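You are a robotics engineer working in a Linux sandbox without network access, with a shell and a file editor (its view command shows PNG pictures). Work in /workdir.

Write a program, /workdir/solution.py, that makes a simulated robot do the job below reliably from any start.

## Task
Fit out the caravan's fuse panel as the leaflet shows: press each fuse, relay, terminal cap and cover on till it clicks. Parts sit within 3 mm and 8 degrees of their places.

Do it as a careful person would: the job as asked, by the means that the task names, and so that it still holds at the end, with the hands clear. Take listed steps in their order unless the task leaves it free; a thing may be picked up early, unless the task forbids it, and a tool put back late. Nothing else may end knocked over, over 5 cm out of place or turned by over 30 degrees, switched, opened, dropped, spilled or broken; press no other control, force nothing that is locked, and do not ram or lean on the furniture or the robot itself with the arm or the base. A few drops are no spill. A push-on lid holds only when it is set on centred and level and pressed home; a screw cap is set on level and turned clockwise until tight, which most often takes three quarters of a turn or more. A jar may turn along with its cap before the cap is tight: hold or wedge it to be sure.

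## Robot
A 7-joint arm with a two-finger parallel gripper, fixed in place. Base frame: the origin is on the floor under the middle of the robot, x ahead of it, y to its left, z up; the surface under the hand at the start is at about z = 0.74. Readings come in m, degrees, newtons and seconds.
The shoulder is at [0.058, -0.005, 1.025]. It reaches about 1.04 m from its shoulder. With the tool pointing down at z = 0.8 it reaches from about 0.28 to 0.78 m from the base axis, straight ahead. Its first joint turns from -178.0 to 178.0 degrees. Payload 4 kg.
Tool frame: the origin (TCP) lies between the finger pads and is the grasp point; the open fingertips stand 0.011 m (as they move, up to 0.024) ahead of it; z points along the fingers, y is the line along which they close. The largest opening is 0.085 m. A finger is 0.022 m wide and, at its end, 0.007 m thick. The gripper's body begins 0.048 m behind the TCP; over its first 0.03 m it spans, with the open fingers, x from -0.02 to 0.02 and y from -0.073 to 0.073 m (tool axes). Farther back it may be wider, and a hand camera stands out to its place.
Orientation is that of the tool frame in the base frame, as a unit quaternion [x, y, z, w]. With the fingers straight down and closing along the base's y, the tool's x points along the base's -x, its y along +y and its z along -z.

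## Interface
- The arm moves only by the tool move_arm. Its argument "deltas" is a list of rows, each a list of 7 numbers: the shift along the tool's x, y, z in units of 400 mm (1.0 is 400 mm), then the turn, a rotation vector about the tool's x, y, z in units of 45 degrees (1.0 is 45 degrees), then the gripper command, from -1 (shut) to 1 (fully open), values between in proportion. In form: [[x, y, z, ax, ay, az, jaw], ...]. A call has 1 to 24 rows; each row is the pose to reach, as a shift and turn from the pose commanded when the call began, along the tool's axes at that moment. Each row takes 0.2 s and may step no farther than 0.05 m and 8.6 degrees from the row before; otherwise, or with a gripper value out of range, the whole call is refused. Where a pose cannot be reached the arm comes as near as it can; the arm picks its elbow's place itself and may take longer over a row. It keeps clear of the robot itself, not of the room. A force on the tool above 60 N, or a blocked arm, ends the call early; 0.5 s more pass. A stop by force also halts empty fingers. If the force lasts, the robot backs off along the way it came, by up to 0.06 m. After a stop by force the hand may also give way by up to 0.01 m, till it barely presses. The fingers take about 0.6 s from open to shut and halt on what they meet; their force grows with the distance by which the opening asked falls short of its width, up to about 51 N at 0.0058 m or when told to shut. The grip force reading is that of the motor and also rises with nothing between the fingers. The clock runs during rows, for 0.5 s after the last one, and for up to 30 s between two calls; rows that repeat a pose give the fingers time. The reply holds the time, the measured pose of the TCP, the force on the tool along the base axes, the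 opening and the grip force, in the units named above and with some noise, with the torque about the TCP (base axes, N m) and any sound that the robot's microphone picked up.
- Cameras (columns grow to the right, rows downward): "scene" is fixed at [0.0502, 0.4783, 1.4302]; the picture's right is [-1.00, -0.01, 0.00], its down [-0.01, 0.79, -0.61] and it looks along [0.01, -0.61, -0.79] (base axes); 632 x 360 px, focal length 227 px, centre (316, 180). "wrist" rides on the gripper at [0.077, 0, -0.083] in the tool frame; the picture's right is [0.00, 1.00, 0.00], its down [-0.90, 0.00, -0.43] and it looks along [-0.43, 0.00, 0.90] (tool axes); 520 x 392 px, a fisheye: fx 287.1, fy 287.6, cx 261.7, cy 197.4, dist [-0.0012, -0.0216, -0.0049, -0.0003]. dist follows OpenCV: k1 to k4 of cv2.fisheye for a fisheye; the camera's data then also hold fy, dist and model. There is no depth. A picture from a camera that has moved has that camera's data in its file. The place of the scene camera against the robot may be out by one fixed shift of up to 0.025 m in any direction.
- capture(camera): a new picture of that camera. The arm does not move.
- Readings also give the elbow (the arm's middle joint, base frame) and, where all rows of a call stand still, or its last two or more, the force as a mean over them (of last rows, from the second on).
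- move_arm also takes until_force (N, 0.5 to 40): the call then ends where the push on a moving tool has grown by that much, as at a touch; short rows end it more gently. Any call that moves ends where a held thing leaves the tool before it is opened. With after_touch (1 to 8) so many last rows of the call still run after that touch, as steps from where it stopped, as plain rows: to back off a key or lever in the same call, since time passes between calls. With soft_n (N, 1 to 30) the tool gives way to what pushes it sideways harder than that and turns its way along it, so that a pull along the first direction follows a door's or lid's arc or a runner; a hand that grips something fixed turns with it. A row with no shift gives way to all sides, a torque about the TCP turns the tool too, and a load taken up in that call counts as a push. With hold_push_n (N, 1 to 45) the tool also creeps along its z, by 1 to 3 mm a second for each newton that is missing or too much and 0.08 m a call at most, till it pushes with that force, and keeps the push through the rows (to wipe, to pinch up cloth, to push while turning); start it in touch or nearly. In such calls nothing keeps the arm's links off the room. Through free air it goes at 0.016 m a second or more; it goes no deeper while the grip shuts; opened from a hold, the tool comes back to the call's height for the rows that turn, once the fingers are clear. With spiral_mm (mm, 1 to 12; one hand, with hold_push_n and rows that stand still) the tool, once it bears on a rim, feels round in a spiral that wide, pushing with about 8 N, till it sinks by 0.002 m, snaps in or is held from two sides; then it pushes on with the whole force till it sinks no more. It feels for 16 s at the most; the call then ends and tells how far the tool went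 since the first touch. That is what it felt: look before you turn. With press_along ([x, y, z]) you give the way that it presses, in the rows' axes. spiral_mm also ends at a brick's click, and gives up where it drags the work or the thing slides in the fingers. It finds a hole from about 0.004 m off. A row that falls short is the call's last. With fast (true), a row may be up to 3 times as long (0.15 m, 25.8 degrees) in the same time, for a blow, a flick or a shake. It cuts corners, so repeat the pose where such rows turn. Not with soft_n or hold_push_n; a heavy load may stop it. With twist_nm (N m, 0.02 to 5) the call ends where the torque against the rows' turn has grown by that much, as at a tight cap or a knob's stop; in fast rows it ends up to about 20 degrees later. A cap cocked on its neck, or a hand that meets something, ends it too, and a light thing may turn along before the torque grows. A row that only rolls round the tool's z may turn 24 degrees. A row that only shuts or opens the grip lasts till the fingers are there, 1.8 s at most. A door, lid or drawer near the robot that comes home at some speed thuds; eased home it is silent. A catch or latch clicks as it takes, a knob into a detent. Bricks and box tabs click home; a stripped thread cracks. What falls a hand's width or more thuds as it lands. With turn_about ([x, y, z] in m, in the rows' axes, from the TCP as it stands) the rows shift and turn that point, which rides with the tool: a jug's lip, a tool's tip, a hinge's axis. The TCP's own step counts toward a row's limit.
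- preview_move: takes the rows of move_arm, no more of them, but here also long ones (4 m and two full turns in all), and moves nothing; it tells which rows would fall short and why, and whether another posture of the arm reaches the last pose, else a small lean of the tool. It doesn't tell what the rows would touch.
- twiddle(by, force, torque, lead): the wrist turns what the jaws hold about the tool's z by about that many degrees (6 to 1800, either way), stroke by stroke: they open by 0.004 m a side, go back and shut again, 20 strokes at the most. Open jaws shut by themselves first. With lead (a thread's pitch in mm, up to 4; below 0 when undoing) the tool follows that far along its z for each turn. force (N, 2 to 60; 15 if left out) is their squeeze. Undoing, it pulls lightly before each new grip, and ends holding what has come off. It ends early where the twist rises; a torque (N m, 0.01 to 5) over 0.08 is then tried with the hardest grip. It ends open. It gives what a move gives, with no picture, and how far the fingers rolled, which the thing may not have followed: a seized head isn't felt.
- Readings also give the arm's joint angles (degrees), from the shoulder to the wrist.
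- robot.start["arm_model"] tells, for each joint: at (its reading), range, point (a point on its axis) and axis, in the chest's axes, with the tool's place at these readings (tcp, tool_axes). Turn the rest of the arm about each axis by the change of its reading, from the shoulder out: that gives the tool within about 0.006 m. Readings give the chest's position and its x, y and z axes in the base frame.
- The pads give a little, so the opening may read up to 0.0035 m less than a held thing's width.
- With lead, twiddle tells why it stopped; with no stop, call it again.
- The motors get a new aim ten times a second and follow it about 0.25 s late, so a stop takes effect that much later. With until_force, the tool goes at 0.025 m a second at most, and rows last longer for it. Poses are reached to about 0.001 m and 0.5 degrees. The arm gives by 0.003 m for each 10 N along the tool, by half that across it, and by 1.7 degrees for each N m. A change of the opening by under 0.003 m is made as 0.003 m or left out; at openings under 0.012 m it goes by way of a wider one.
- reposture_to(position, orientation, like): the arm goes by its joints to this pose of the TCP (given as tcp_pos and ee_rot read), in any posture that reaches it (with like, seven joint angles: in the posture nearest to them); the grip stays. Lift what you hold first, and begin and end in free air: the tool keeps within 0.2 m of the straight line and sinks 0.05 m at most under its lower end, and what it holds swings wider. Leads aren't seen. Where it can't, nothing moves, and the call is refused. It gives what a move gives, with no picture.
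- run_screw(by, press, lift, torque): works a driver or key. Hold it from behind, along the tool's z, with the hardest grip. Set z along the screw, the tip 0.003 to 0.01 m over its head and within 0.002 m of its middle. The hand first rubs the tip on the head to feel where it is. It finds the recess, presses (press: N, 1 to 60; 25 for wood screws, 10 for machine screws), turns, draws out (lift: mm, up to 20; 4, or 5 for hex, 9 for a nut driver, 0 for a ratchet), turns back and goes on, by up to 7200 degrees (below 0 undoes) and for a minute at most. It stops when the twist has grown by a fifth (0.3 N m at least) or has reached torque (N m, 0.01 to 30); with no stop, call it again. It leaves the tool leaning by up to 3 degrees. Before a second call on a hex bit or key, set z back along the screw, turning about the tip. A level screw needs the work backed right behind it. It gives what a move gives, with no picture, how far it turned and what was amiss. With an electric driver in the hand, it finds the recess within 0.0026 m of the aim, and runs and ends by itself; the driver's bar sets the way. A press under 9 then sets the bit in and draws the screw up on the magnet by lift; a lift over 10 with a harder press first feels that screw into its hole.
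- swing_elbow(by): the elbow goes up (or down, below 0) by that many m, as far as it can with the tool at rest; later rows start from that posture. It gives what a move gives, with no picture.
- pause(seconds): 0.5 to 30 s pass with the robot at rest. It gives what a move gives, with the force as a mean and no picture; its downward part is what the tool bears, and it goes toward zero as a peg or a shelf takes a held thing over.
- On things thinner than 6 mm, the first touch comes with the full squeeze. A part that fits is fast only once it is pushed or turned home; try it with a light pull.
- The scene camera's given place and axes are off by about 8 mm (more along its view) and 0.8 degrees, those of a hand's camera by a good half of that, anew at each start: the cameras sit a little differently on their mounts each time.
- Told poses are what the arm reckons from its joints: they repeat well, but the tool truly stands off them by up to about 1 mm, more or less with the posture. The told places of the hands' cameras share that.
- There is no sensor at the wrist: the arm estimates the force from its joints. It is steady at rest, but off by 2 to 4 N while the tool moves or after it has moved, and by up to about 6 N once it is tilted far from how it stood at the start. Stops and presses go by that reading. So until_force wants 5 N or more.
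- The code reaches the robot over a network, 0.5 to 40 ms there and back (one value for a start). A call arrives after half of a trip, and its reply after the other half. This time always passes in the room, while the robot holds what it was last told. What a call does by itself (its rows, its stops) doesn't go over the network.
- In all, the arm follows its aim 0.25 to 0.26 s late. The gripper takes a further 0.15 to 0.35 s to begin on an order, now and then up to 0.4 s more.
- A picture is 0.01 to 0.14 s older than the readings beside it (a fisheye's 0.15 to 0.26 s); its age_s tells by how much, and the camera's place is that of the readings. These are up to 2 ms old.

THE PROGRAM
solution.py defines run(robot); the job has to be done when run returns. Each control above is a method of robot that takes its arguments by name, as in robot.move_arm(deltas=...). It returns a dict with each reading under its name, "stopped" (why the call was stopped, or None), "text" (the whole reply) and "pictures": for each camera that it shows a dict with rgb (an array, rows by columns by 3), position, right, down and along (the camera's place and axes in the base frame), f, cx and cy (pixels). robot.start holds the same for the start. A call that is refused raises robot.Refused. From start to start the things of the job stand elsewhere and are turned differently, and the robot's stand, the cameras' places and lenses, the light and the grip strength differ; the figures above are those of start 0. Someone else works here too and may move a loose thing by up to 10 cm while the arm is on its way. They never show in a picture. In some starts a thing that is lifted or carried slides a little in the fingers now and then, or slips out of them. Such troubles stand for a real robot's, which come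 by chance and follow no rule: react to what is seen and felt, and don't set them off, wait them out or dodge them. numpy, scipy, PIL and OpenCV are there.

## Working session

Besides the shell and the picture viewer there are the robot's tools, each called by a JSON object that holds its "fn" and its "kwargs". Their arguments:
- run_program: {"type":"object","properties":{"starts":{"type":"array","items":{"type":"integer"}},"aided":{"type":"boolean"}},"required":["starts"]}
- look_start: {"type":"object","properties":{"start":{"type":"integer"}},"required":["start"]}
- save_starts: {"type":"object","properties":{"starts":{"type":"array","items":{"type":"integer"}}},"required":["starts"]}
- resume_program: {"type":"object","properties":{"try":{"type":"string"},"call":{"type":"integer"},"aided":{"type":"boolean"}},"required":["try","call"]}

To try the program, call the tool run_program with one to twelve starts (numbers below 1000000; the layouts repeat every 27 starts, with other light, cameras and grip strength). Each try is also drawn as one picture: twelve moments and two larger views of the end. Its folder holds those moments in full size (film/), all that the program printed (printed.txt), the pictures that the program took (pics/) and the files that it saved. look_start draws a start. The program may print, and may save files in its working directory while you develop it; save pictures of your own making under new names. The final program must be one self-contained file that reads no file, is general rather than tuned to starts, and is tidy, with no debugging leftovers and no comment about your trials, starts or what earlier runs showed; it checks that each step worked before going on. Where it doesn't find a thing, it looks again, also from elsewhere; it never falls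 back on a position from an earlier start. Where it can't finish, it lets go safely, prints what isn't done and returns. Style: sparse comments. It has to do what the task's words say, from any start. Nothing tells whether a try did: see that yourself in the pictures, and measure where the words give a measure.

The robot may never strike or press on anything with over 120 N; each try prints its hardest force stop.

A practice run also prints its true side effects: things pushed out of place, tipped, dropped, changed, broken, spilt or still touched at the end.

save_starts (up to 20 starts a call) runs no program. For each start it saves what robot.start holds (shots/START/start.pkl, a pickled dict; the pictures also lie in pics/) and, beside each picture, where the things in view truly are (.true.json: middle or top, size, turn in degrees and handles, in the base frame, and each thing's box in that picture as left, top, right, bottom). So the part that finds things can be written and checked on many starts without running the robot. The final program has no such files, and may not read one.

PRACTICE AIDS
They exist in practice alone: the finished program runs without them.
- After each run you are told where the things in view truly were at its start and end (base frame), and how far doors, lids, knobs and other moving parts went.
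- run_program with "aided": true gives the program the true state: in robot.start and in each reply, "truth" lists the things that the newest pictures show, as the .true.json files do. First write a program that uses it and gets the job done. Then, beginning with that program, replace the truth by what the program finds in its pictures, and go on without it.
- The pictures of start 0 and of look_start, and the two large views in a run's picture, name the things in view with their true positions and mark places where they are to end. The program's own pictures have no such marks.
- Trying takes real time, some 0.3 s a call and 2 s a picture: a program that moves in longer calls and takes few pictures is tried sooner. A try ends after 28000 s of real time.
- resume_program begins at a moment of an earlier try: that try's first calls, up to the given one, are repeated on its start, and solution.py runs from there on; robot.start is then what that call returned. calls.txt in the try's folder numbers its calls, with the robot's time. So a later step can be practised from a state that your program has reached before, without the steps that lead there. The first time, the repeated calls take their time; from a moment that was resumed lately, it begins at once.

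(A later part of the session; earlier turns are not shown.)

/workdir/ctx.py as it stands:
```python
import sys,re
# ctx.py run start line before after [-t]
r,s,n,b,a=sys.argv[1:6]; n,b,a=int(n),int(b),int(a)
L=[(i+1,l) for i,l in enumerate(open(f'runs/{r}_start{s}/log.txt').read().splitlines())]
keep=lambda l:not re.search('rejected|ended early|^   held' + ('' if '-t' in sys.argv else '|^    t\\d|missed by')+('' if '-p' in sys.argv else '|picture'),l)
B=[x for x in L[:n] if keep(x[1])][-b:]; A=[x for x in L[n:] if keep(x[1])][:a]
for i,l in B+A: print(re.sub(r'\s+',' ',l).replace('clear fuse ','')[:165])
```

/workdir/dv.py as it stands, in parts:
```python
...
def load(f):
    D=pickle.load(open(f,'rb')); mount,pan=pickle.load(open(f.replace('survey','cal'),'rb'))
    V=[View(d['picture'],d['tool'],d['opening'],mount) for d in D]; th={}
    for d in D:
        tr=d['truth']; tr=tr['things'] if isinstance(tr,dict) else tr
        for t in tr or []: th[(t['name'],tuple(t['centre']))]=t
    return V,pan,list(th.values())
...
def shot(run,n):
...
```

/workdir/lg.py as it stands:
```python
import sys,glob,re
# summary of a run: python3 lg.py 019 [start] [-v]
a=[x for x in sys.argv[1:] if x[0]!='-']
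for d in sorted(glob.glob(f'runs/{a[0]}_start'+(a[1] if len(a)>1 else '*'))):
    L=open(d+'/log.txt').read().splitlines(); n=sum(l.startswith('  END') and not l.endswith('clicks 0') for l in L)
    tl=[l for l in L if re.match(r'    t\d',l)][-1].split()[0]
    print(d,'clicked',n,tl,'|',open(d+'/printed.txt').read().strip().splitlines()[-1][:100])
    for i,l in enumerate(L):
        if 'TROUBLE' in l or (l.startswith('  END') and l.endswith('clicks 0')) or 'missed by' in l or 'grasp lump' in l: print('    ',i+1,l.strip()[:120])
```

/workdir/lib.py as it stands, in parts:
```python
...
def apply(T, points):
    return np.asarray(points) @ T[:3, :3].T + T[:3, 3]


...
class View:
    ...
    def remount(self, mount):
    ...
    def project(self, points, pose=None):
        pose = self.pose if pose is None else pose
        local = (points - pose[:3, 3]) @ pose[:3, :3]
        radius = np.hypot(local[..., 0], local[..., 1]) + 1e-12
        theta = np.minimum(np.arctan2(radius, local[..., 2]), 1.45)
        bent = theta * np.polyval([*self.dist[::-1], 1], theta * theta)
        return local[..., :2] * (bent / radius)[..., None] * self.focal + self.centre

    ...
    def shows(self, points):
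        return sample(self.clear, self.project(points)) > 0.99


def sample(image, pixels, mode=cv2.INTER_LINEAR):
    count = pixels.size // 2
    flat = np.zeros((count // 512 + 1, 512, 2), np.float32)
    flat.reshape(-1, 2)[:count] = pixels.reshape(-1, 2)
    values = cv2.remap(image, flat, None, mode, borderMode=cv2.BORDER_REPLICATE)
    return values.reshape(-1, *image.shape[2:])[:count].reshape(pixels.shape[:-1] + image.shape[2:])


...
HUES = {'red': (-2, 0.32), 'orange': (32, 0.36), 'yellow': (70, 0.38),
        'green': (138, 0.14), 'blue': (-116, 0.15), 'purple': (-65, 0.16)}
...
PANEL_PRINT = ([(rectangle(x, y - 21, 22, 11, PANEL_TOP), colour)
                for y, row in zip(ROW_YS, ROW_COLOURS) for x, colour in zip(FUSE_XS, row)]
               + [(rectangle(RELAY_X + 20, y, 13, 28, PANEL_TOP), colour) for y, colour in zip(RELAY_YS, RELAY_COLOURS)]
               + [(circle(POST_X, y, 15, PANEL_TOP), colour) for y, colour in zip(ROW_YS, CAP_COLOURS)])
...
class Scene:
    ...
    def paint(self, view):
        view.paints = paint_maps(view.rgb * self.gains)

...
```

```bash
cd /workdir; python3 lg.py 023 | grep -v "missed by"
```

```text
runs/023_start54 clicked 17 t909.0 | Every part has clicked home.
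     511 TROUBLE green fuse in place 2 of the front row the part slipped out of the fingers
     1118 TROUBLE cover of the back row the fingers did not close on it squarely
runs/023_start55 clicked 17 t951.9 | Every part has clicked home.
     628 grasp lump to stage cost 4.1 axis 1 lean 36 roll -13 [ 0.2626 -0.8601  0.7658] 0.03529 True
     636 TROUBLE yellow fuse in place 4 of the front row the fingers did not close on it squarely
     652 grasp lump to stage cost 4.7 axis 1 lean 48 roll 42 [ 0.3121 -0.7851  0.7642] 0.03529 True
runs/023_start56 clicked 17 t887.8 | Every part has clicked home.
runs/023_start57 clicked 17 t929.2 | Every part has clicked home.
     717 grasp lump to stage cost 2.7 axis 1 lean 12 roll -23 [ 0.6673 -0.4585  0.7657] 0.03529 True
runs/023_start58 clicked 17 t874.4 | Every part has clicked home.
     136 grasp lump to stage cost 3.4 axis 1 lean 24 roll -63 [0.7712 0.1682 0.7664] 0.03529 True
runs/023_start59 clicked 17 t856.9 | Every part has clicked home.
runs/023_start60 clicked 17 t1010.7 | Every part has clicked home.
     258 END blue fuse in place 3 of the back row height -3 clicks 0
     259 TROUBLE blue fuse in place 3 of the back row it did not click
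     1003 TROUBLE black relay in socket 3 the part slipped out of the fingers
runs/023_start61 clicked 17 t893.2 | Every part has clicked home.
     422 TROUBLE blue fuse in place 1 of the front row the part slipped out of the fingers
     512 TROUBLE green fuse in place 2 of the front row the part slipped out of the fingers
     854 TROUBLE purple relay in socket 2 the part slipped out of the fingers
runs/023_start62 clicked 17 t939.8 | Every part has clicked home.
     560 grasp lump to stage cost 1.6 axis 1 lean 0 roll 20 [ 0.2796 -0.5916  0.764 ] 0.03529 True
     877 grasp lump to stage cost 3.3 axis 1 lean 36 roll -31 [ 0.3607 -0.7914  0.7647] 0.05032 True
runs/023_start63 clicked 17 t904.7 | Every part has clicked home.
     377 TROUBLE yellow fuse in place 5 of the back row the part slipped out of the fingers
     389 grasp lump to stage cost 0.4 axis 1 lean 0 roll -116 [0.5808 0.1538 0.8097] 0.03069 True
runs/023_start64 clicked 17 t931.9 | Every part has clicked home.
     82 TROUBLE red fuse in place 1 of the back row the fingers did not close on it squarely
runs/023_start65 clicked 17 t914.3 | Every part has clicked home.
     739 TROUBLE red fuse in place 5 of the front row the part slipped out of the fingers
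     976 TROUBLE black relay in socket 3 the part slipped out of the fingers
```

```bash
cd /workdir && cp -r src src_023 && cat > e20.py <<'E'
from dv import *
for d in sorted(glob.glob('runs/019_start*')+glob.glob('runs/023_start*')):
    r=d[5:]; v0,S=shot(r,17); v,_=shot(r,4); v.remount(pickle.load(open(d+'/p017.pkl','rb'))[3]); S.paint(v); out=[]
    for poly,col in PANEL_PRINT:
        c=poly.mean(0); pts=apply(S.panel,c+0.8*(poly-c)); pts=pts[v.shows(pts)]
        if not len(pts): out.append('?'); continue
        best=max(list(HUES)+['black'],key=lambda k:sample(v.paints[k],v.project(pts)).mean()); out.append('.' if best==col else best)
    print(r[4:],int(r[9:])%27,''.join(out),end=' | ')
E
python3 e20.py; echo; python3 ctx.py 023 54 1118 9 14 -p; echo; python3 ctx.py 023 64 82 9 12 -p; echo; python3 ctx.py 023 60 258 24 14 -p
```

```text
start14 14 ............... | start15 15 ............... | start16 16 ............... | start17 17 ............... | start18 18 ............... | start19 19 ............... | start20 20 ............... | start21 21 ............... | start22 22 ............... | start23 23 ............... | start24 24 ............... | start25 25 ............... | start54 0 ............... | start55 1 ............... | start56 2 ............... | start57 3 ............... | start58 4 ............... | start59 5 ............... | start60 6 ............... | start61 7 ............... | start62 8 ............... | start63 9 ............... | start64 10 ............... | start65 11 ............... | 
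 END black terminal cap height -0.4 clicks 1
SEAT cover of the back row 826.4
 picture 93
 picture 94
 picture 95
 refit cover at [ 0.6659 -0.0155 0.7525] yaw 78.4 up [0. 0. 1.] q nan n 2053 moved [0. 0. 0.]
 grasp fuse cover direct cost 1.8 axis 1 lean 0 roll -99 [ 0.6636 -0.0262 0.7726] 0.041 False
 height at grasp 0.01538
 TROUBLE cover of the back row the fingers did not close on it squarely
 picture 96
 picture 97
 picture 98
 picture 99
 seen cover at [0.7152 0.0497 0.7525] yaw 78.2 up [0. 0. 1.] q 0.96 n 32329
 picture 100
 refit cover at [0.7155 0.0515 0.7525] yaw 78.3 up [0. 0. 1.] q 0.97 n 10231 moved [0.2666 1.8364 0. ]
 grasp fuse cover direct cost 0.8 axis 1 lean 0 roll -106 [0.715 0.0487 0.7756] 0.041 False
 height at grasp -0.08462
 picture 101
 touched -5.101 over the mouth [0.2 0.2 2.1]
 slide [0. 0. 0.] [0.2 0.2 2.1]
 press [ 0. -0.1 2. ] [-1.3 1.1 10.1]
 press [ 0.3 -0.1 1.7] [-0.9 1.6 14.1]

SEAT red fuse in place 1 of the back row 48.4
 picture 16
 picture 17
 seen red fuse at [ 0.6533 -0.0816 0.7426] yaw 161.6 up [1. 0. 0.05] q 0.93 n 1605
 picture 18
 refit red fuse at [ 0.6525 -0.0812 0.7426] yaw 161.6 up [1. 0. 0.05] q 0.90 n 638 moved [-0.8393 0.4067 0. ]
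 grasp fuse to stage cost 1.7 axis 1 lean 0 roll -11 [ 0.6554 -0.0821 0.7643] 0.0291 True
 height at grasp -1.295
 TROUBLE red fuse in place 1 of the back row the fingers did not close on it squarely
 picture 19
 picture 20
 picture 21
 picture 22
 seen red fuse at [ 0.6711 -0.1557 0.7426] yaw 27.1 up [1. 0. 0.05] q 0.95 n 554
 seen red fuse at [ 0.7138 -0.1 0.7426] yaw 163.0 up [1. 0. 0.05] q 0.95 n 555
 seen orange fuse at [0.6952 0.0213 0.7426] yaw -49.4 up [1. 0. 0.05] q 0.89 n 529
 seen yellow fuse at [ 0.5915 -0.1654 0.7426] yaw 159.9 up [1. 0. 0.05] q 0.75 n 526
 seen yellow fuse at [0.6407 0.027 0.7426] yaw 150.7 up [1. 0. 0.05] q 0.68 n 538
 seen blue fuse at [ 0.6817 -0.2106 0.7426] yaw -151.9 up [1. 0. 0.05] q 0.89 n 505
 picture 23
 picture 24

 press [-0.1 -0.7 -0.1] [ 1.7 0.5 18.6]
 END orange fuse in place 2 of the back row height -0.1 clicks 1
SEAT blue fuse in place 3 of the back row 162.7
 picture 26
 picture 27
 seen blue fuse at [0.3409 0.3211 0.7426] yaw 11.7 up [1. 0. 0.05] q 0.96 n 1682
 picture 28
 refit blue fuse at [0.3399 0.321 0.7426] yaw 12.0 up [1. 0. 0.05] q 0.91 n 682 moved [-0.9446 -0.0578 0. ]
 grasp fuse to stage cost 1.5 axis 1 lean 0 roll -37 [0.337 0.3204 0.7643] 0.0291 True
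 height at grasp -0.3945
 set down at height 0.1055
 picture 29
 refit blue fuse at [0.4303 0.1017 0.7426] yaw -72.7 up [1. 0. 0.05] q 0.89 n 625 moved [-0.4564 -2.0087 0. ]
 grasp fuse direct cost 6.5 axis 1 lean 65 roll -91 [0.4241 0.1218 0.7602] 0.0291 True
 height at grasp -0.8367
 picture 30
 touched -2.789 over the mouth [-0.1 0.4 3.7]
 slide [0. 0. 0.] [-0.2 -0. 4.2]
 slide [1.3 0. 0. ] [ 0. -0.2 4.1]
 slide [2.6 0. 0. ] [ 0.1 -0.2 4.1]
 press [-0.3 -0.3 3.1] [1.9 2.3 8.3]
 press [-0.3 -0.4 2.8] [ 1.3 2. 12.2]
 top felt -3
 END blue fuse in place 3 of the back row height -3 clicks 0
 TROUBLE blue fuse in place 3 of the back row it did not click
 picture 31
 picture 32
 seen blue fuse at [0.5804 0.0539 0.7808] yaw 133.3 up [ 0.99 -0.09 -0.06] q 0.98 n 2898
 picture 33
 refit blue fuse at [0.5812 0.0542 0.7808] yaw 127.4 up [ 0.99 -0.09 -0.06] q 0.96 n 684 moved [0.5244 0.0289 0. ]
 grasp fuse to stage cost 1.2 axis 1 lean 0 roll -59 [0.583 0.0518 0.8007] 0.0291 True
 height at grasp -1.17
 set down at height 0.03431
 picture 34
 refit blue fuse at [0.4321 0.0997 0.7426] yaw -73.4 up [1. 0. 0.05] q 0.89 n 618 moved [ 1.3171 -3.985 0. ]
 grasp fuse direct cost 6.5 axis 1 lean 65 roll -92 [0.4261 0.1199 0.7602] 0.0291 True
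 height at grasp -0.8367
 picture 35
```

View /workdir/runs/023_start60/film.png

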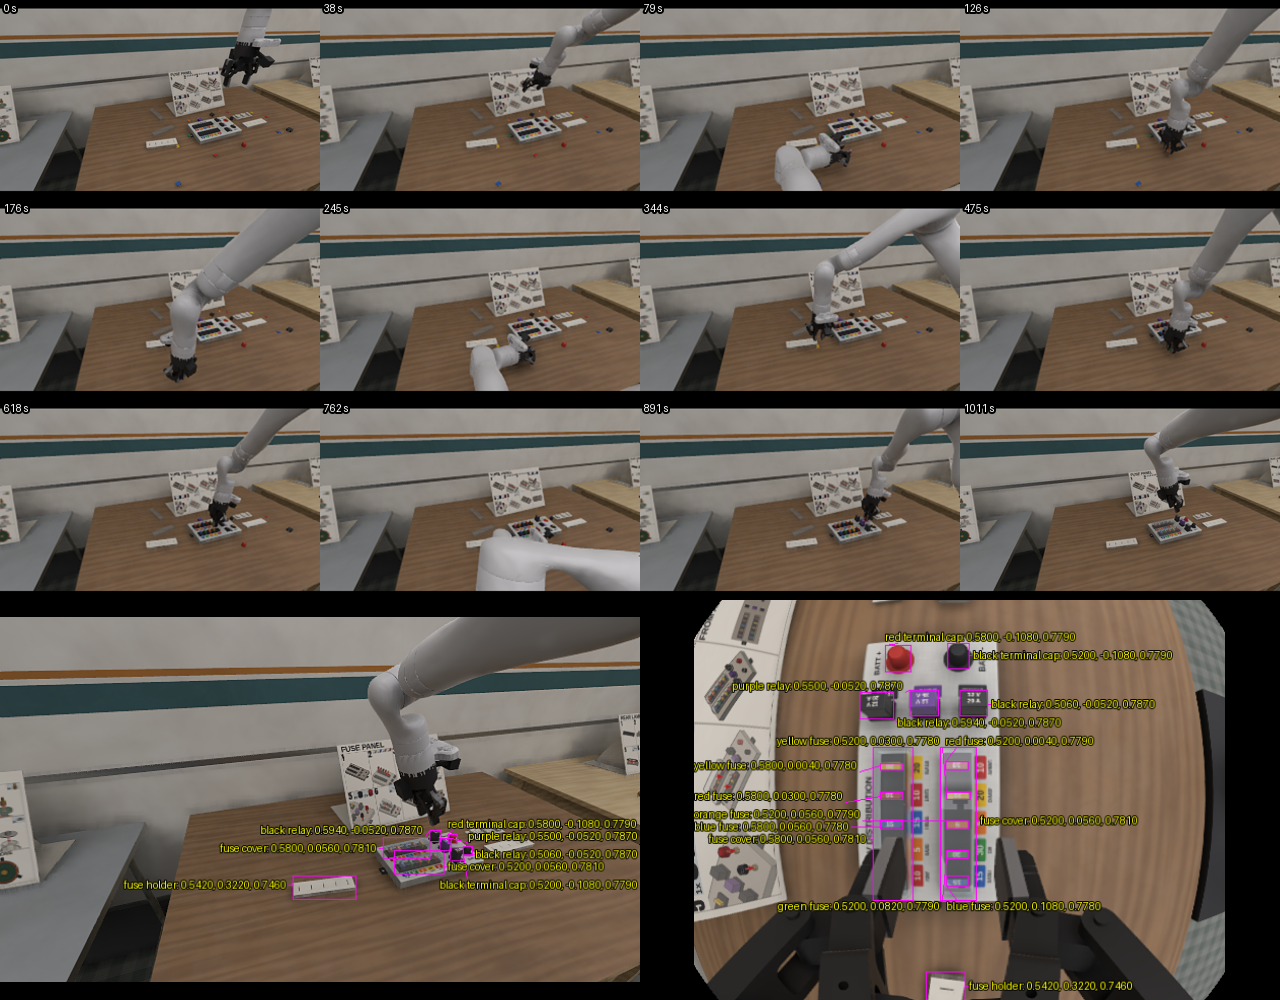

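```bash
cd /workdir && wc -l src/*.py solution.py && cat build.py
```

```text
   134 src/00_geometry.py
   178 src/10_arm.py
    98 src/20_camera.py
    28 src/25_paint.py
   142 src/30_panel.py
   144 src/40_shapes.py
   231 src/50_scene.py
   291 src/60_planning.py
   361 src/70_job.py
    33 src/xbase.py
    50 src/xkin.py
  1623 solution.py
  3313 total
import sys,glob,re
args=sys.argv[1:]; final='--final' in args; extra=[a for a in args if a.endswith('.py')]
out='lib.py' if '--lib' in args else 'solution.py'
fs=sorted(glob.glob('src/[0-9][0-9]_*.py'))+extra
t='\n\n'.join(open(f).read().strip('\n')+'\n' for f in fs)
if final: t=''.join(l for l in t.splitlines(True) if not l.rstrip().endswith('# DBG'))
open(out,'w').write(t); compile(t,out,'exec')
if out!='lib.py' and not final: open('lib.py','w').write('\n\n'.join(open(f).read().strip('\n')+'\n' for f in fs if f not in extra))
```

```bash
cd /workdir && cat src/00_geometry.py src/10_arm.py src/20_camera.py src/25_paint.py
```

```text
"""Fit out the caravan's fuse panel in the leaflet's order: fuses, relays, terminal caps, covers."""
import heapq
import itertools
import pickle  # DBG
import time

import cv2
import numpy as np
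from scipy.optimize import least_squares
from scipy.spatial import ConvexHull
from scipy.spatial.transform import Rotation

MM = 1e-3
UP = np.array([0.0, 0.0, 1.0])
DOWNWARD = np.diag([1.0, -1.0, -1.0])
LOG = []  # DBG
def log(*a): LOG.append(' '.join(np.array2string(x, precision=4, suppress_small=True, max_line_width=200) if isinstance(x, np.ndarray) else f'{x:.4g}' if isinstance(x, float) else str(x) for x in a)); (print(LOG[-1]) if __name__ == 'lib' else open('log.txt', 'a').write(LOG[-1] + '\n'))  # DBG


class Trouble(Exception):
    """A step did not work out."""


def unit(v):
    v = np.asarray(v, float)
    return v / np.maximum(np.linalg.norm(v, axis=-1, keepdims=True), 1e-12)


def wrap(degrees, period=360):
    return (degrees + period / 2) % period - period / 2


def heading(v):
    return np.degrees(np.arctan2(v[..., 1], v[..., 0]))


def bearing(degrees):
    return np.array([np.cos(np.radians(degrees)), np.sin(np.radians(degrees)), 0.0])


def angle_between(a, b):
    return np.degrees(np.arccos(np.clip(np.sum(unit(a) * unit(b), axis=-1), -1, 1)))


def turn(x=0.0, y=0.0, z=0.0):
    return cv2.Rodrigues(np.radians([float(x), float(y), float(z)]))[0]


def turn_vector(R):
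    return Rotation.from_matrix(R).as_rotvec(degrees=True)


def frame(p=(0, 0, 0), R=np.eye(3)):
    T = np.eye(4)
    T[:3, :3], T[:3, 3] = R, p
    return T


def inverse(T):
    return frame(-T[:3, :3].T @ T[:3, 3], T[:3, :3].T)


def apply(T, points):
    return np.asarray(points) @ T[:3, :3].T + T[:3, 3]


def shifted(T, by):
    return frame(T[:3, 3] + by, T[:3, :3])


def raised_to(T, z):
    return frame([T[0, 3], T[1, 3], z], T[:3, :3])


def nudged(T, step):
    """T moved by six numbers along its own axes: millimetres, then degrees."""
    return T @ frame(np.asarray(step[:3]) * MM, turn(*step[3:]))


def hand_axes(twist, lean=0.0, toward=0.0):
    """Tool axes: fingers down with the camera at bearing `twist`, then swung by `lean` toward a bearing."""
    return turn(*(lean * bearing(toward - 90))) @ turn(z=twist) @ DOWNWARD


def swing_and_twist(R):
    swing = unit(np.cross(-UP, R[:, 2])) * angle_between(-UP, R[:, 2])
    return swing, heading(turn(*-swing) @ R[:, 0])


def box(x, y, z):
    """A box from three ranges in millimetres, as its low and high corner."""
    return np.array([x, y, z], float).T * MM


def span(middle, size):
    return middle - size / 2, middle + size / 2


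def extent(points):
    return np.array([points.min(0), points.max(0)])


def corners(b):
    return np.array(list(itertools.product(*b.T)))


def box_distance(b, points):
    d = np.abs(points - b.mean(0)) - (b[1] - b[0]) / 2
    return np.linalg.norm(np.maximum(d, 0), axis=-1) + np.minimum(d.max(-1), 0)


def box_blocks(b, points, eye, margin=0.15 * MM):
    """Which of the points are hidden from the eye by the box."""
    d = eye - points
    d = np.where(np.abs(d) < 1e-9, 1e-9, d)
    low, high = (b[0] + margin - points) / d, (b[1] - margin - points) / d
    enter, leave = np.minimum(low, high).max(-1), np.maximum(low, high).min(-1)
    return (enter < leave) & (leave > 0) & (enter < 1)


def lattice(b, pitch):
    axes = [np.linspace(low, high, int(np.ceil((high - low) / pitch)) + 1) for low, high in b.T]
    return np.stack(np.meshgrid(*axes), -1).reshape(-1, 3)


def box_skin(b, pitch):
    points = lattice(b, pitch)
    return points[box_distance(b, points) > -1e-9]


def hull_skin(cloud, pitch):
    points, planes = lattice(extent(cloud), pitch), ConvexHull(cloud).equations
    depth = -(points @ planes[:, :3].T + planes[:, 3]).max(1)
    return points[(depth > -0.25 * pitch) & (depth < 0.7 * pitch)]
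FULL_OPENING = 0.085
PAD_HALF_WIDTH = 0.011


def fingertip(opening):
    """How far the fingertips stand ahead of the TCP."""
    return np.interp(opening, np.array([0, 10, 19, 30, 43, 60, 85]) * MM,
                     np.array([24.1, 24.4, 24.3, 23.7, 22.2, 18.8, 11.0]) * MM)


def finger_boxes(opening):
    gap, tip = opening / MM / 2, fingertip(opening) / MM
    right = [box((-11, 11), (gap, gap + 7), (tip - 38, tip)),
             box((-8, 8), (gap + 7, gap + 12.5), (tip - 38, tip - 7)),
             box((-14, 14), (gap, gap + 29), (tip - 48, tip - 35)),
             box((-20, 20), (0, (gap + 29 + 70) / 2), (-48, tip - 45))]
    return right + [np.sort(b * [1, -1, 1], axis=0) for b in right]


HAND_BOXES = [box((-21, 21), (-73, 73), (-90, -46)),
              box((-38, 38), (-42, 42), (-145, -78)),
              box((-57, -30), (-24, 24), (-130, -88)),
              box((40, 104), (-21, 21), (-128, -78)),
              box((30, 86), (-49, 49), (-190, -118)),
              box((-46, 46), (-46, 46), (-355, -145))]


class Arm:
    """The arm with its gripper; keeps track of the commanded pose, from which rows are counted."""

    def __init__(self, robot):
        self.robot = robot
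        model = robot.start['arm_model']
        points, axes = np.array(model['point']) + robot.start['chest position'], np.array(model['axis'])
        self.shoulder = np.array([*points[0, :2], points[1, 2]])
        self.upper_arm = abs((points[3] - points[1]) @ axes[2])
        self.forearm = abs((points[5] - points[3]) @ axes[4])
        self.hand = abs((np.array(model['tcp']) + robot.start['chest position'] - points[5]) @ axes[6])
        self.limits = np.array(model['range'])
        self.clicks = 0
        self.read(robot.start)
        self.aim = self.pose
        self.asked_opening = min(self.opening, FULL_OPENING)

    def read(self, reply):
        self.reply = reply
        self.pose = frame(reply['tcp_pos'], Rotation.from_quat(reply['ee_rot']).as_matrix())
        self.force = np.array(reply.get('mean force', reply['wrist_force']))
        self.opening, self.joints = reply['grip_width'], np.array(reply['joint angles'])
        self.clicks += any(word in str(reply.get('heard', '')) for word in ('snap', 'click'))
        log(f"    t{reply['time_s']} {reply['tcp_pos']} F{reply['wrist_force']} w{self.opening} g{reply['grip_force']} q{np.round(self.joints).astype(int).tolist()} {reply.get('heard', '')} {(reply['stopped'] or '')[:70]}")  # DBG

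    def posture(self, T):
        """Joint angles with the elbow straight up (None if out of reach), and the elbow's place."""
        line = T[:3, 3] - self.hand * T[:3, 2] - self.shoulder
        a, b, d = self.upper_arm, self.forearm, np.linalg.norm(line)
        if not abs(a - b) < d < a + b:
            return None, None
        swivel = heading(line)
        bend = np.degrees(np.arccos((d * d - a * a - b * b) / (2 * a * b)))
        pitch = angle_between(line, UP) - np.degrees(np.arccos((a * a + d * d - b * b) / (2 * a * d)))
        M = (turn(z=swivel) @ turn(y=pitch + bend)).T @ T[:3, :3] * [-1, -1, 1]
        wrist = np.degrees([-np.arctan2(M[1, 2], M[0, 2]), np.arccos(np.clip(M[2, 2], -1, 1)),
                            -np.arctan2(M[2, 1], -M[2, 0])])
        elbow = self.shoulder + a * turn(z=swivel) @ turn(y=pitch) @ UP
        return np.array([swivel, pitch, 0, bend, *wrist]), elbow

    def roll(self, T):
        """The hand's twist counted from the camera facing outward, which is the middle of the last joint's range."""
        return wrap(swing_and_twist(T[:3, :3])[1] - heading(T[:3, 3] - self.shoulder))

    def ease(self, T):
        """Degrees left before a joint's end or a singular posture; below zero the pose is not used."""
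        q, _ = self.posture(T)
        if q is None:
            return -90.0
        roll = self.roll(T)
        last_joint = roll + 0.6 * wrap(q[6] - roll)  # the elbow takes over a share of the turn
        return min(q[3] - 16, self.limits[3, 1] - 4 - q[3], 80 - abs(q[4]), q[5] - 10,
                   self.limits[5, 1] - 8 - q[5], 162 - max(abs(roll), abs(last_joint)))

    def above(self, T, by):
        """The pose raised by so much, or as far as the arm easily reaches."""
        least = min(-2, self.ease(T) - 3)
        return next(S for S in (shifted(T, k * by * UP) for k in np.linspace(1, 0, 7)) if self.ease(S) > least)

    def between(self, A, B, step, via=()):
        """Poses from A to B; the hand rolls the way that keeps the last joint off its ends."""
        (swing_a, twist_a), (swing_b, twist_b) = swing_and_twist(A[:3, :3]), swing_and_twist(B[:3, :3])
        spin = wrap(twist_b - twist_a)
        if abs(spin) > 20:
            spin = self.roll(B) - self.roll(A) + wrap(heading(B[:3, 3] - self.shoulder) - heading(A[:3, 3] - self.shoulder))
        turned = np.linalg.norm([*(swing_b - swing_a), spin]) * (1 + 0.1 * np.linalg.norm(swing_a + swing_b) / 90)
        line = np.array([A[:3, 3], *via, B[:3, 3]])
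        covered = np.r_[0, np.cumsum(np.linalg.norm(np.diff(line, axis=0), axis=1) + 1e-9)]
        n = int(np.ceil(max(covered[-1] / step, turned / 8, 1)))
        return [frame([np.interp(k * covered[-1], covered, values) for values in line.T],
                      turn(*(swing_a + k * (swing_b - swing_a))) @ hand_axes(twist_a + k * spin))
                for k in np.arange(1, n + 1) / n]

    def send(self, poses, **options):
        """Runs the poses as rows. Returns False if a call ended early."""
        jaw = float(np.clip(2 * self.asked_opening / FULL_OPENING - 1, -1, 1))
        for first in range(0, len(poses), 24):
            chunk = poses[first:first + 24]
            steps = [inverse(self.aim) @ T for T in chunk]
            rows = [[*map(float, S[:3, 3] / 0.4), *map(float, turn_vector(S[:3, :3]) / 45), jaw] for S in steps]
            try:
                self.read(self.robot.move_arm(deltas=rows, **options))
            except self.robot.Refused as refusal:
                raise Trouble(f'a move was refused ({refusal})')
            self.aim = chunk[-1]
            if self.reply['stopped'] or 'short' in self.reply['text']:
                log('    ended early:', self.reply['text'].split('elbow:')[1].split('chest pos')[0][24:300].replace('\n', ' '))  # DBG
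                self.aim = self.pose
                return False
        return True

    def lag(self):
        return self.pose[:3, 3] - self.aim[:3, 3]

    def move(self, target, step=0.04, via=(), opening=None, **options):
        """A move that may meet something."""
        if opening is not None:
            self.asked_opening = opening
        return self.send(self.between(self.aim, target, step, via), **options)

    def go(self, target, step=0.04, via=(), opening=None):
        """A move through free air. Returns whether the tool got there."""
        start = self.aim
        if self.move(target, step, via, opening) and np.linalg.norm(self.lag()) > 2.2 * MM:
            self.send([target])  # a stretched arm takes longer to settle
        error = inverse(target) @ self.pose
        shift, twist = error[:3, 3] / MM, turn_vector(error[:3, :3])
        if np.linalg.norm(shift) > 5 or np.linalg.norm(twist) > 2.5:
            log('    missed by', np.round(shift, 1), np.round(twist, 1))  # DBG
            if np.linalg.norm(self.force) < 7:
                self.aim = self.pose
            return False
        if np.linalg.norm(target[:3, 3] - start[:3, 3]) > 0.01:
            self.aim = nudged(self.aim, 0.25 * np.r_[shift, twist])
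        return True

    def touch(self, target):
        """Goes slowly toward a pose until the tool meets something. Returns whether it did."""
        return not self.move(target, 0.004, until_force=6)

    def bear(self, pose, depth):
        """Aims below a pose in the way that the arm's give turns into a plain downward push."""
        outward = unit((pose[:3, 3] - self.shoulder) * [1, 1, 0])
        tilt = turn(*(0.058 * depth / MM * np.cross(UP, outward)))
        return self.move(frame(pose[:3, 3] - depth * (UP + 0.33 * outward), tilt @ pose[:3, :3]), 0.008)

    def grip(self, opening):
        self.asked_opening = opening
        self.send([self.aim])
        return self.opening

    def reposture(self, T):
        q, _ = self.posture(T)
        try:
            self.read(self.robot.reposture_to(
                position=[float(v) for v in T[:3, 3]],
                orientation=[float(v) for v in Rotation.from_matrix(T[:3, :3]).as_quat()],
                like=None if q is None else [float(v) for v in np.clip(q, *self.limits.T)]))
        except self.robot.Refused as refusal:
            raise Trouble(f'a change of posture was refused ({refusal})')
        arrived = np.linalg.norm(self.pose[:3, 3] - T[:3, 3]) < 0.003
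        self.aim = T if arrived else self.pose
        return arrived

    def raise_elbow(self):
        """Brings the elbow back up where it has drifted to the side."""
        if abs(self.joints[2]) > 40:
            try:
                self.read(self.robot.swing_elbow(by=0.3))
            except self.robot.Refused:
                pass
CAMERA_PLACE, CAMERA_AXIS = np.array([0.077, 0, -0.083]), unit([-0.43, 0, 0.9])


class View:
    """A wrist picture with the camera's place, corrected by how the camera sits on its mount."""

    def __init__(self, picture, tool, opening, mount):
        self.rgb = picture['rgb'].astype(np.float32)
        self.focal = np.array([picture['f'], picture.get('fy', picture['f'])])
        self.centre = np.array([picture['cx'], picture['cy']])
        self.dist = np.array(picture['dist'])
        axes = np.array([picture['right'], picture['down'], picture['along']]).T
        self.told = frame(picture['position'], Rotation.from_matrix(axes).as_matrix())
        self.tool, self.opening = tool, opening
        self.remount(mount)

    def remount(self, mount):
        self.pose = nudged(self.told, mount)
        self.eye = self.pose[:3, 3]
        height, width = self.rgb.shape[:2]
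        rows, columns = np.mgrid[:height, :width]
        self.lens = np.hypot(columns - self.centre[0], rows - self.centre[1]) < 0.97 * self.focal[0]
        self.lens[:2] = self.lens[-2:] = self.lens[:, :2] = self.lens[:, -2:] = False
        hand = [apply(self.tool, box_skin(b, 0.012)) for b in finger_boxes(self.opening) + HAND_BOXES[:1]]
        self.clear = (self.lens & ~self.covered(hand, 2 if np.any(mount) else 15)).astype(np.float32)

    def covered(self, clouds, margin):
        """The pixels that convex point clouds cover, with a margin."""
        mask = np.zeros(self.rgb.shape[:2], np.uint8)
        for points in clouds:
            points = points[angle_between(points - self.eye, self.pose[:3, 2]) < 80]
            if len(points) > 2:
                outline = cv2.convexHull(self.project(points).astype(np.float32))
                cv2.fillConvexPoly(mask, np.round(outline * 8).astype(np.int32), 1, shift=3)
        return cv2.dilate(mask, cv2.getStructuringElement(cv2.MORPH_ELLIPSE, (2 * margin + 1,) * 2)) > 0

    def project(self, points, pose=None):
        pose = self.pose if pose is None else pose
        local = (points - pose[:3, 3]) @ pose[:3, :3]
        radius = np.hypot(local[..., 0], local[..., 1]) + 1e-12
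        theta = np.minimum(np.arctan2(radius, local[..., 2]), 1.45)
        bent = theta * np.polyval([*self.dist[::-1], 1], theta * theta)
        return local[..., :2] * (bent / radius)[..., None] * self.focal + self.centre

    def rays(self, pixels):
        xy = (np.asarray(pixels, float) - self.centre) / self.focal
        bent = np.linalg.norm(xy, axis=-1, keepdims=True) + 1e-12
        theta = bent
        for _ in range(6):
            theta = bent / np.polyval([*self.dist[::-1], 1], theta * theta)
        return np.concatenate([xy / bent * np.sin(theta), np.cos(theta)], -1) @ self.pose[:3, :3].T

    def on_level(self, pixels, z):
        rays = self.rays(pixels)
        return self.eye + rays * (z - self.eye[2]) / np.minimum(rays[..., 2:], -1e-3)

    def shows(self, points):
        return sample(self.clear, self.project(points)) > 0.99


def sample(image, pixels, mode=cv2.INTER_LINEAR):
    count = pixels.size // 2
    flat = np.zeros((count // 512 + 1, 512, 2), np.float32)
    flat.reshape(-1, 2)[:count] = pixels.reshape(-1, 2)
    values = cv2.remap(image, flat, None, mode, borderMode=cv2.BORDER_REPLICATE)
    return values.reshape(-1, *image.shape[2:])[:count].reshape(pixels.shape[:-1] + image.shape[2:])


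def grid(middle, half, pitch):
    """Level points around a middle; columns run along x and rows along y."""
    steps = np.arange(-round(half / pitch), round(half / pitch) + 1) * pitch
    x, y = np.meshgrid(steps, steps)
    return np.stack([x, y, 0 * x], -1) + middle


def find_edges(view, points, tangents, reach, darker=None):
    """Searches across each model edge for the picture's edge. Returns pixels, normals and contrasts."""
    pixels = view.project(points)
    along = unit(view.project(points + 0.2 * MM * tangents) - pixels)
    normals = along[:, ::-1] * [1, -1]
    if darker is not None:
        normals *= np.sign(np.sum(normals * (view.project(points + 0.2 * MM * darker) - pixels), -1, keepdims=True))
    offsets = np.arange(-reach - 1, reach + 1.01, 0.5)
    line = pixels[:, None] + offsets[:, None] * normals[:, None]
    profile = sum(sample(view.rgb, line + k * along[:, None], cv2.INTER_CUBIC) for k in (-1, 0, 1)) / 3
    slope = profile[:, 2:] - profile[:, :-2]
    strength = np.linalg.norm(slope, axis=-1) if darker is None else np.maximum(-slope.sum(-1), 0)
    before, here, after = strength[:, :-2], strength[:, 1:-1], strength[:, 2:]
    peaks = (here >= before) & (here >= after)
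    best = np.argmax(peaks * np.sqrt(here) * np.exp(-(offsets[2:-2] / (reach + 0.5)) ** 2), 1)
    pick = np.arange(len(best)), best
    offset = offsets[2:-2][best] + 0.25 * (before - after)[pick] / np.minimum((before - 2 * here + after)[pick], -1e-6)
    return pixels + np.clip(offset, -reach, reach)[:, None] * normals, normals, here[pick] * peaks[pick]


def soften(errors, scale):
    """Residuals whose squares grow only logarithmically, so that stray edges count little."""
    return np.sign(errors) * scale * np.sqrt(np.log1p((errors / scale) ** 2))
TABLE_RGB = np.array([150, 119, 96], np.float32)
HUES = {'red': (-2, 0.32), 'orange': (32, 0.36), 'yellow': (70, 0.38),
        'green': (138, 0.14), 'blue': (-116, 0.15), 'purple': (-65, 0.16)}


def ramp(values, zero, one):
    return np.clip((values - zero) / (one - zero), 0, 1)


def paint_maps(rgb):
    """For each paint, how surely each pixel has it. The picture is balanced so that the table has TABLE_RGB."""
    red, green, blue = cv2.split(cv2.GaussianBlur(rgb, (0, 0), 0.6))
    light = np.maximum(np.maximum(red, green), blue)
    a, b = (red - green) / (np.minimum(light, 150) + 30), (green - blue) / (np.minimum(light, 150) + 30)
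    strengths = [a * np.cos(np.radians(hue)).item() + b * np.sin(np.radians(hue)).item() for hue, _ in HUES.values()]
    strongest = np.maximum.reduce(strengths)
    maps = {colour: ramp(strength, least - 0.07, least + 0.07) * (strength >= strongest)
            for (colour, (_, least)), strength in zip(HUES.items(), strengths)}
    plain = 1 - np.maximum.reduce(list(maps.values()))
    warmth = cv2.GaussianBlur((0.8 * (red - green) + 0.6 * (green - blue)) / (light + 30), (0, 0), 0.6)
    neutral = plain * ramp(warmth, 0.185, 0.125)
    dark, bright = ramp(light + 300 * warmth, 135, 110), ramp(light - 600 * warmth, 125, 155)
    maps['black'] = np.minimum(dark, plain * ramp(warmth, 0.15, 0.09))
    maps['metal'] = neutral * (1 - dark) * ramp(light, 75, 105) * ramp(b, -0.1, -0.05) * ramp(a, -0.1, -0.05)
    maps['white'] = maps['metal'] * bright
    maps['clear'] = maps['metal']
    maps['table'] = (plain - neutral) * ramp(light, 225, 205) * ramp(np.abs(0.6 * a - 0.8 * b), 0.12, 0.07)
    return maps
```

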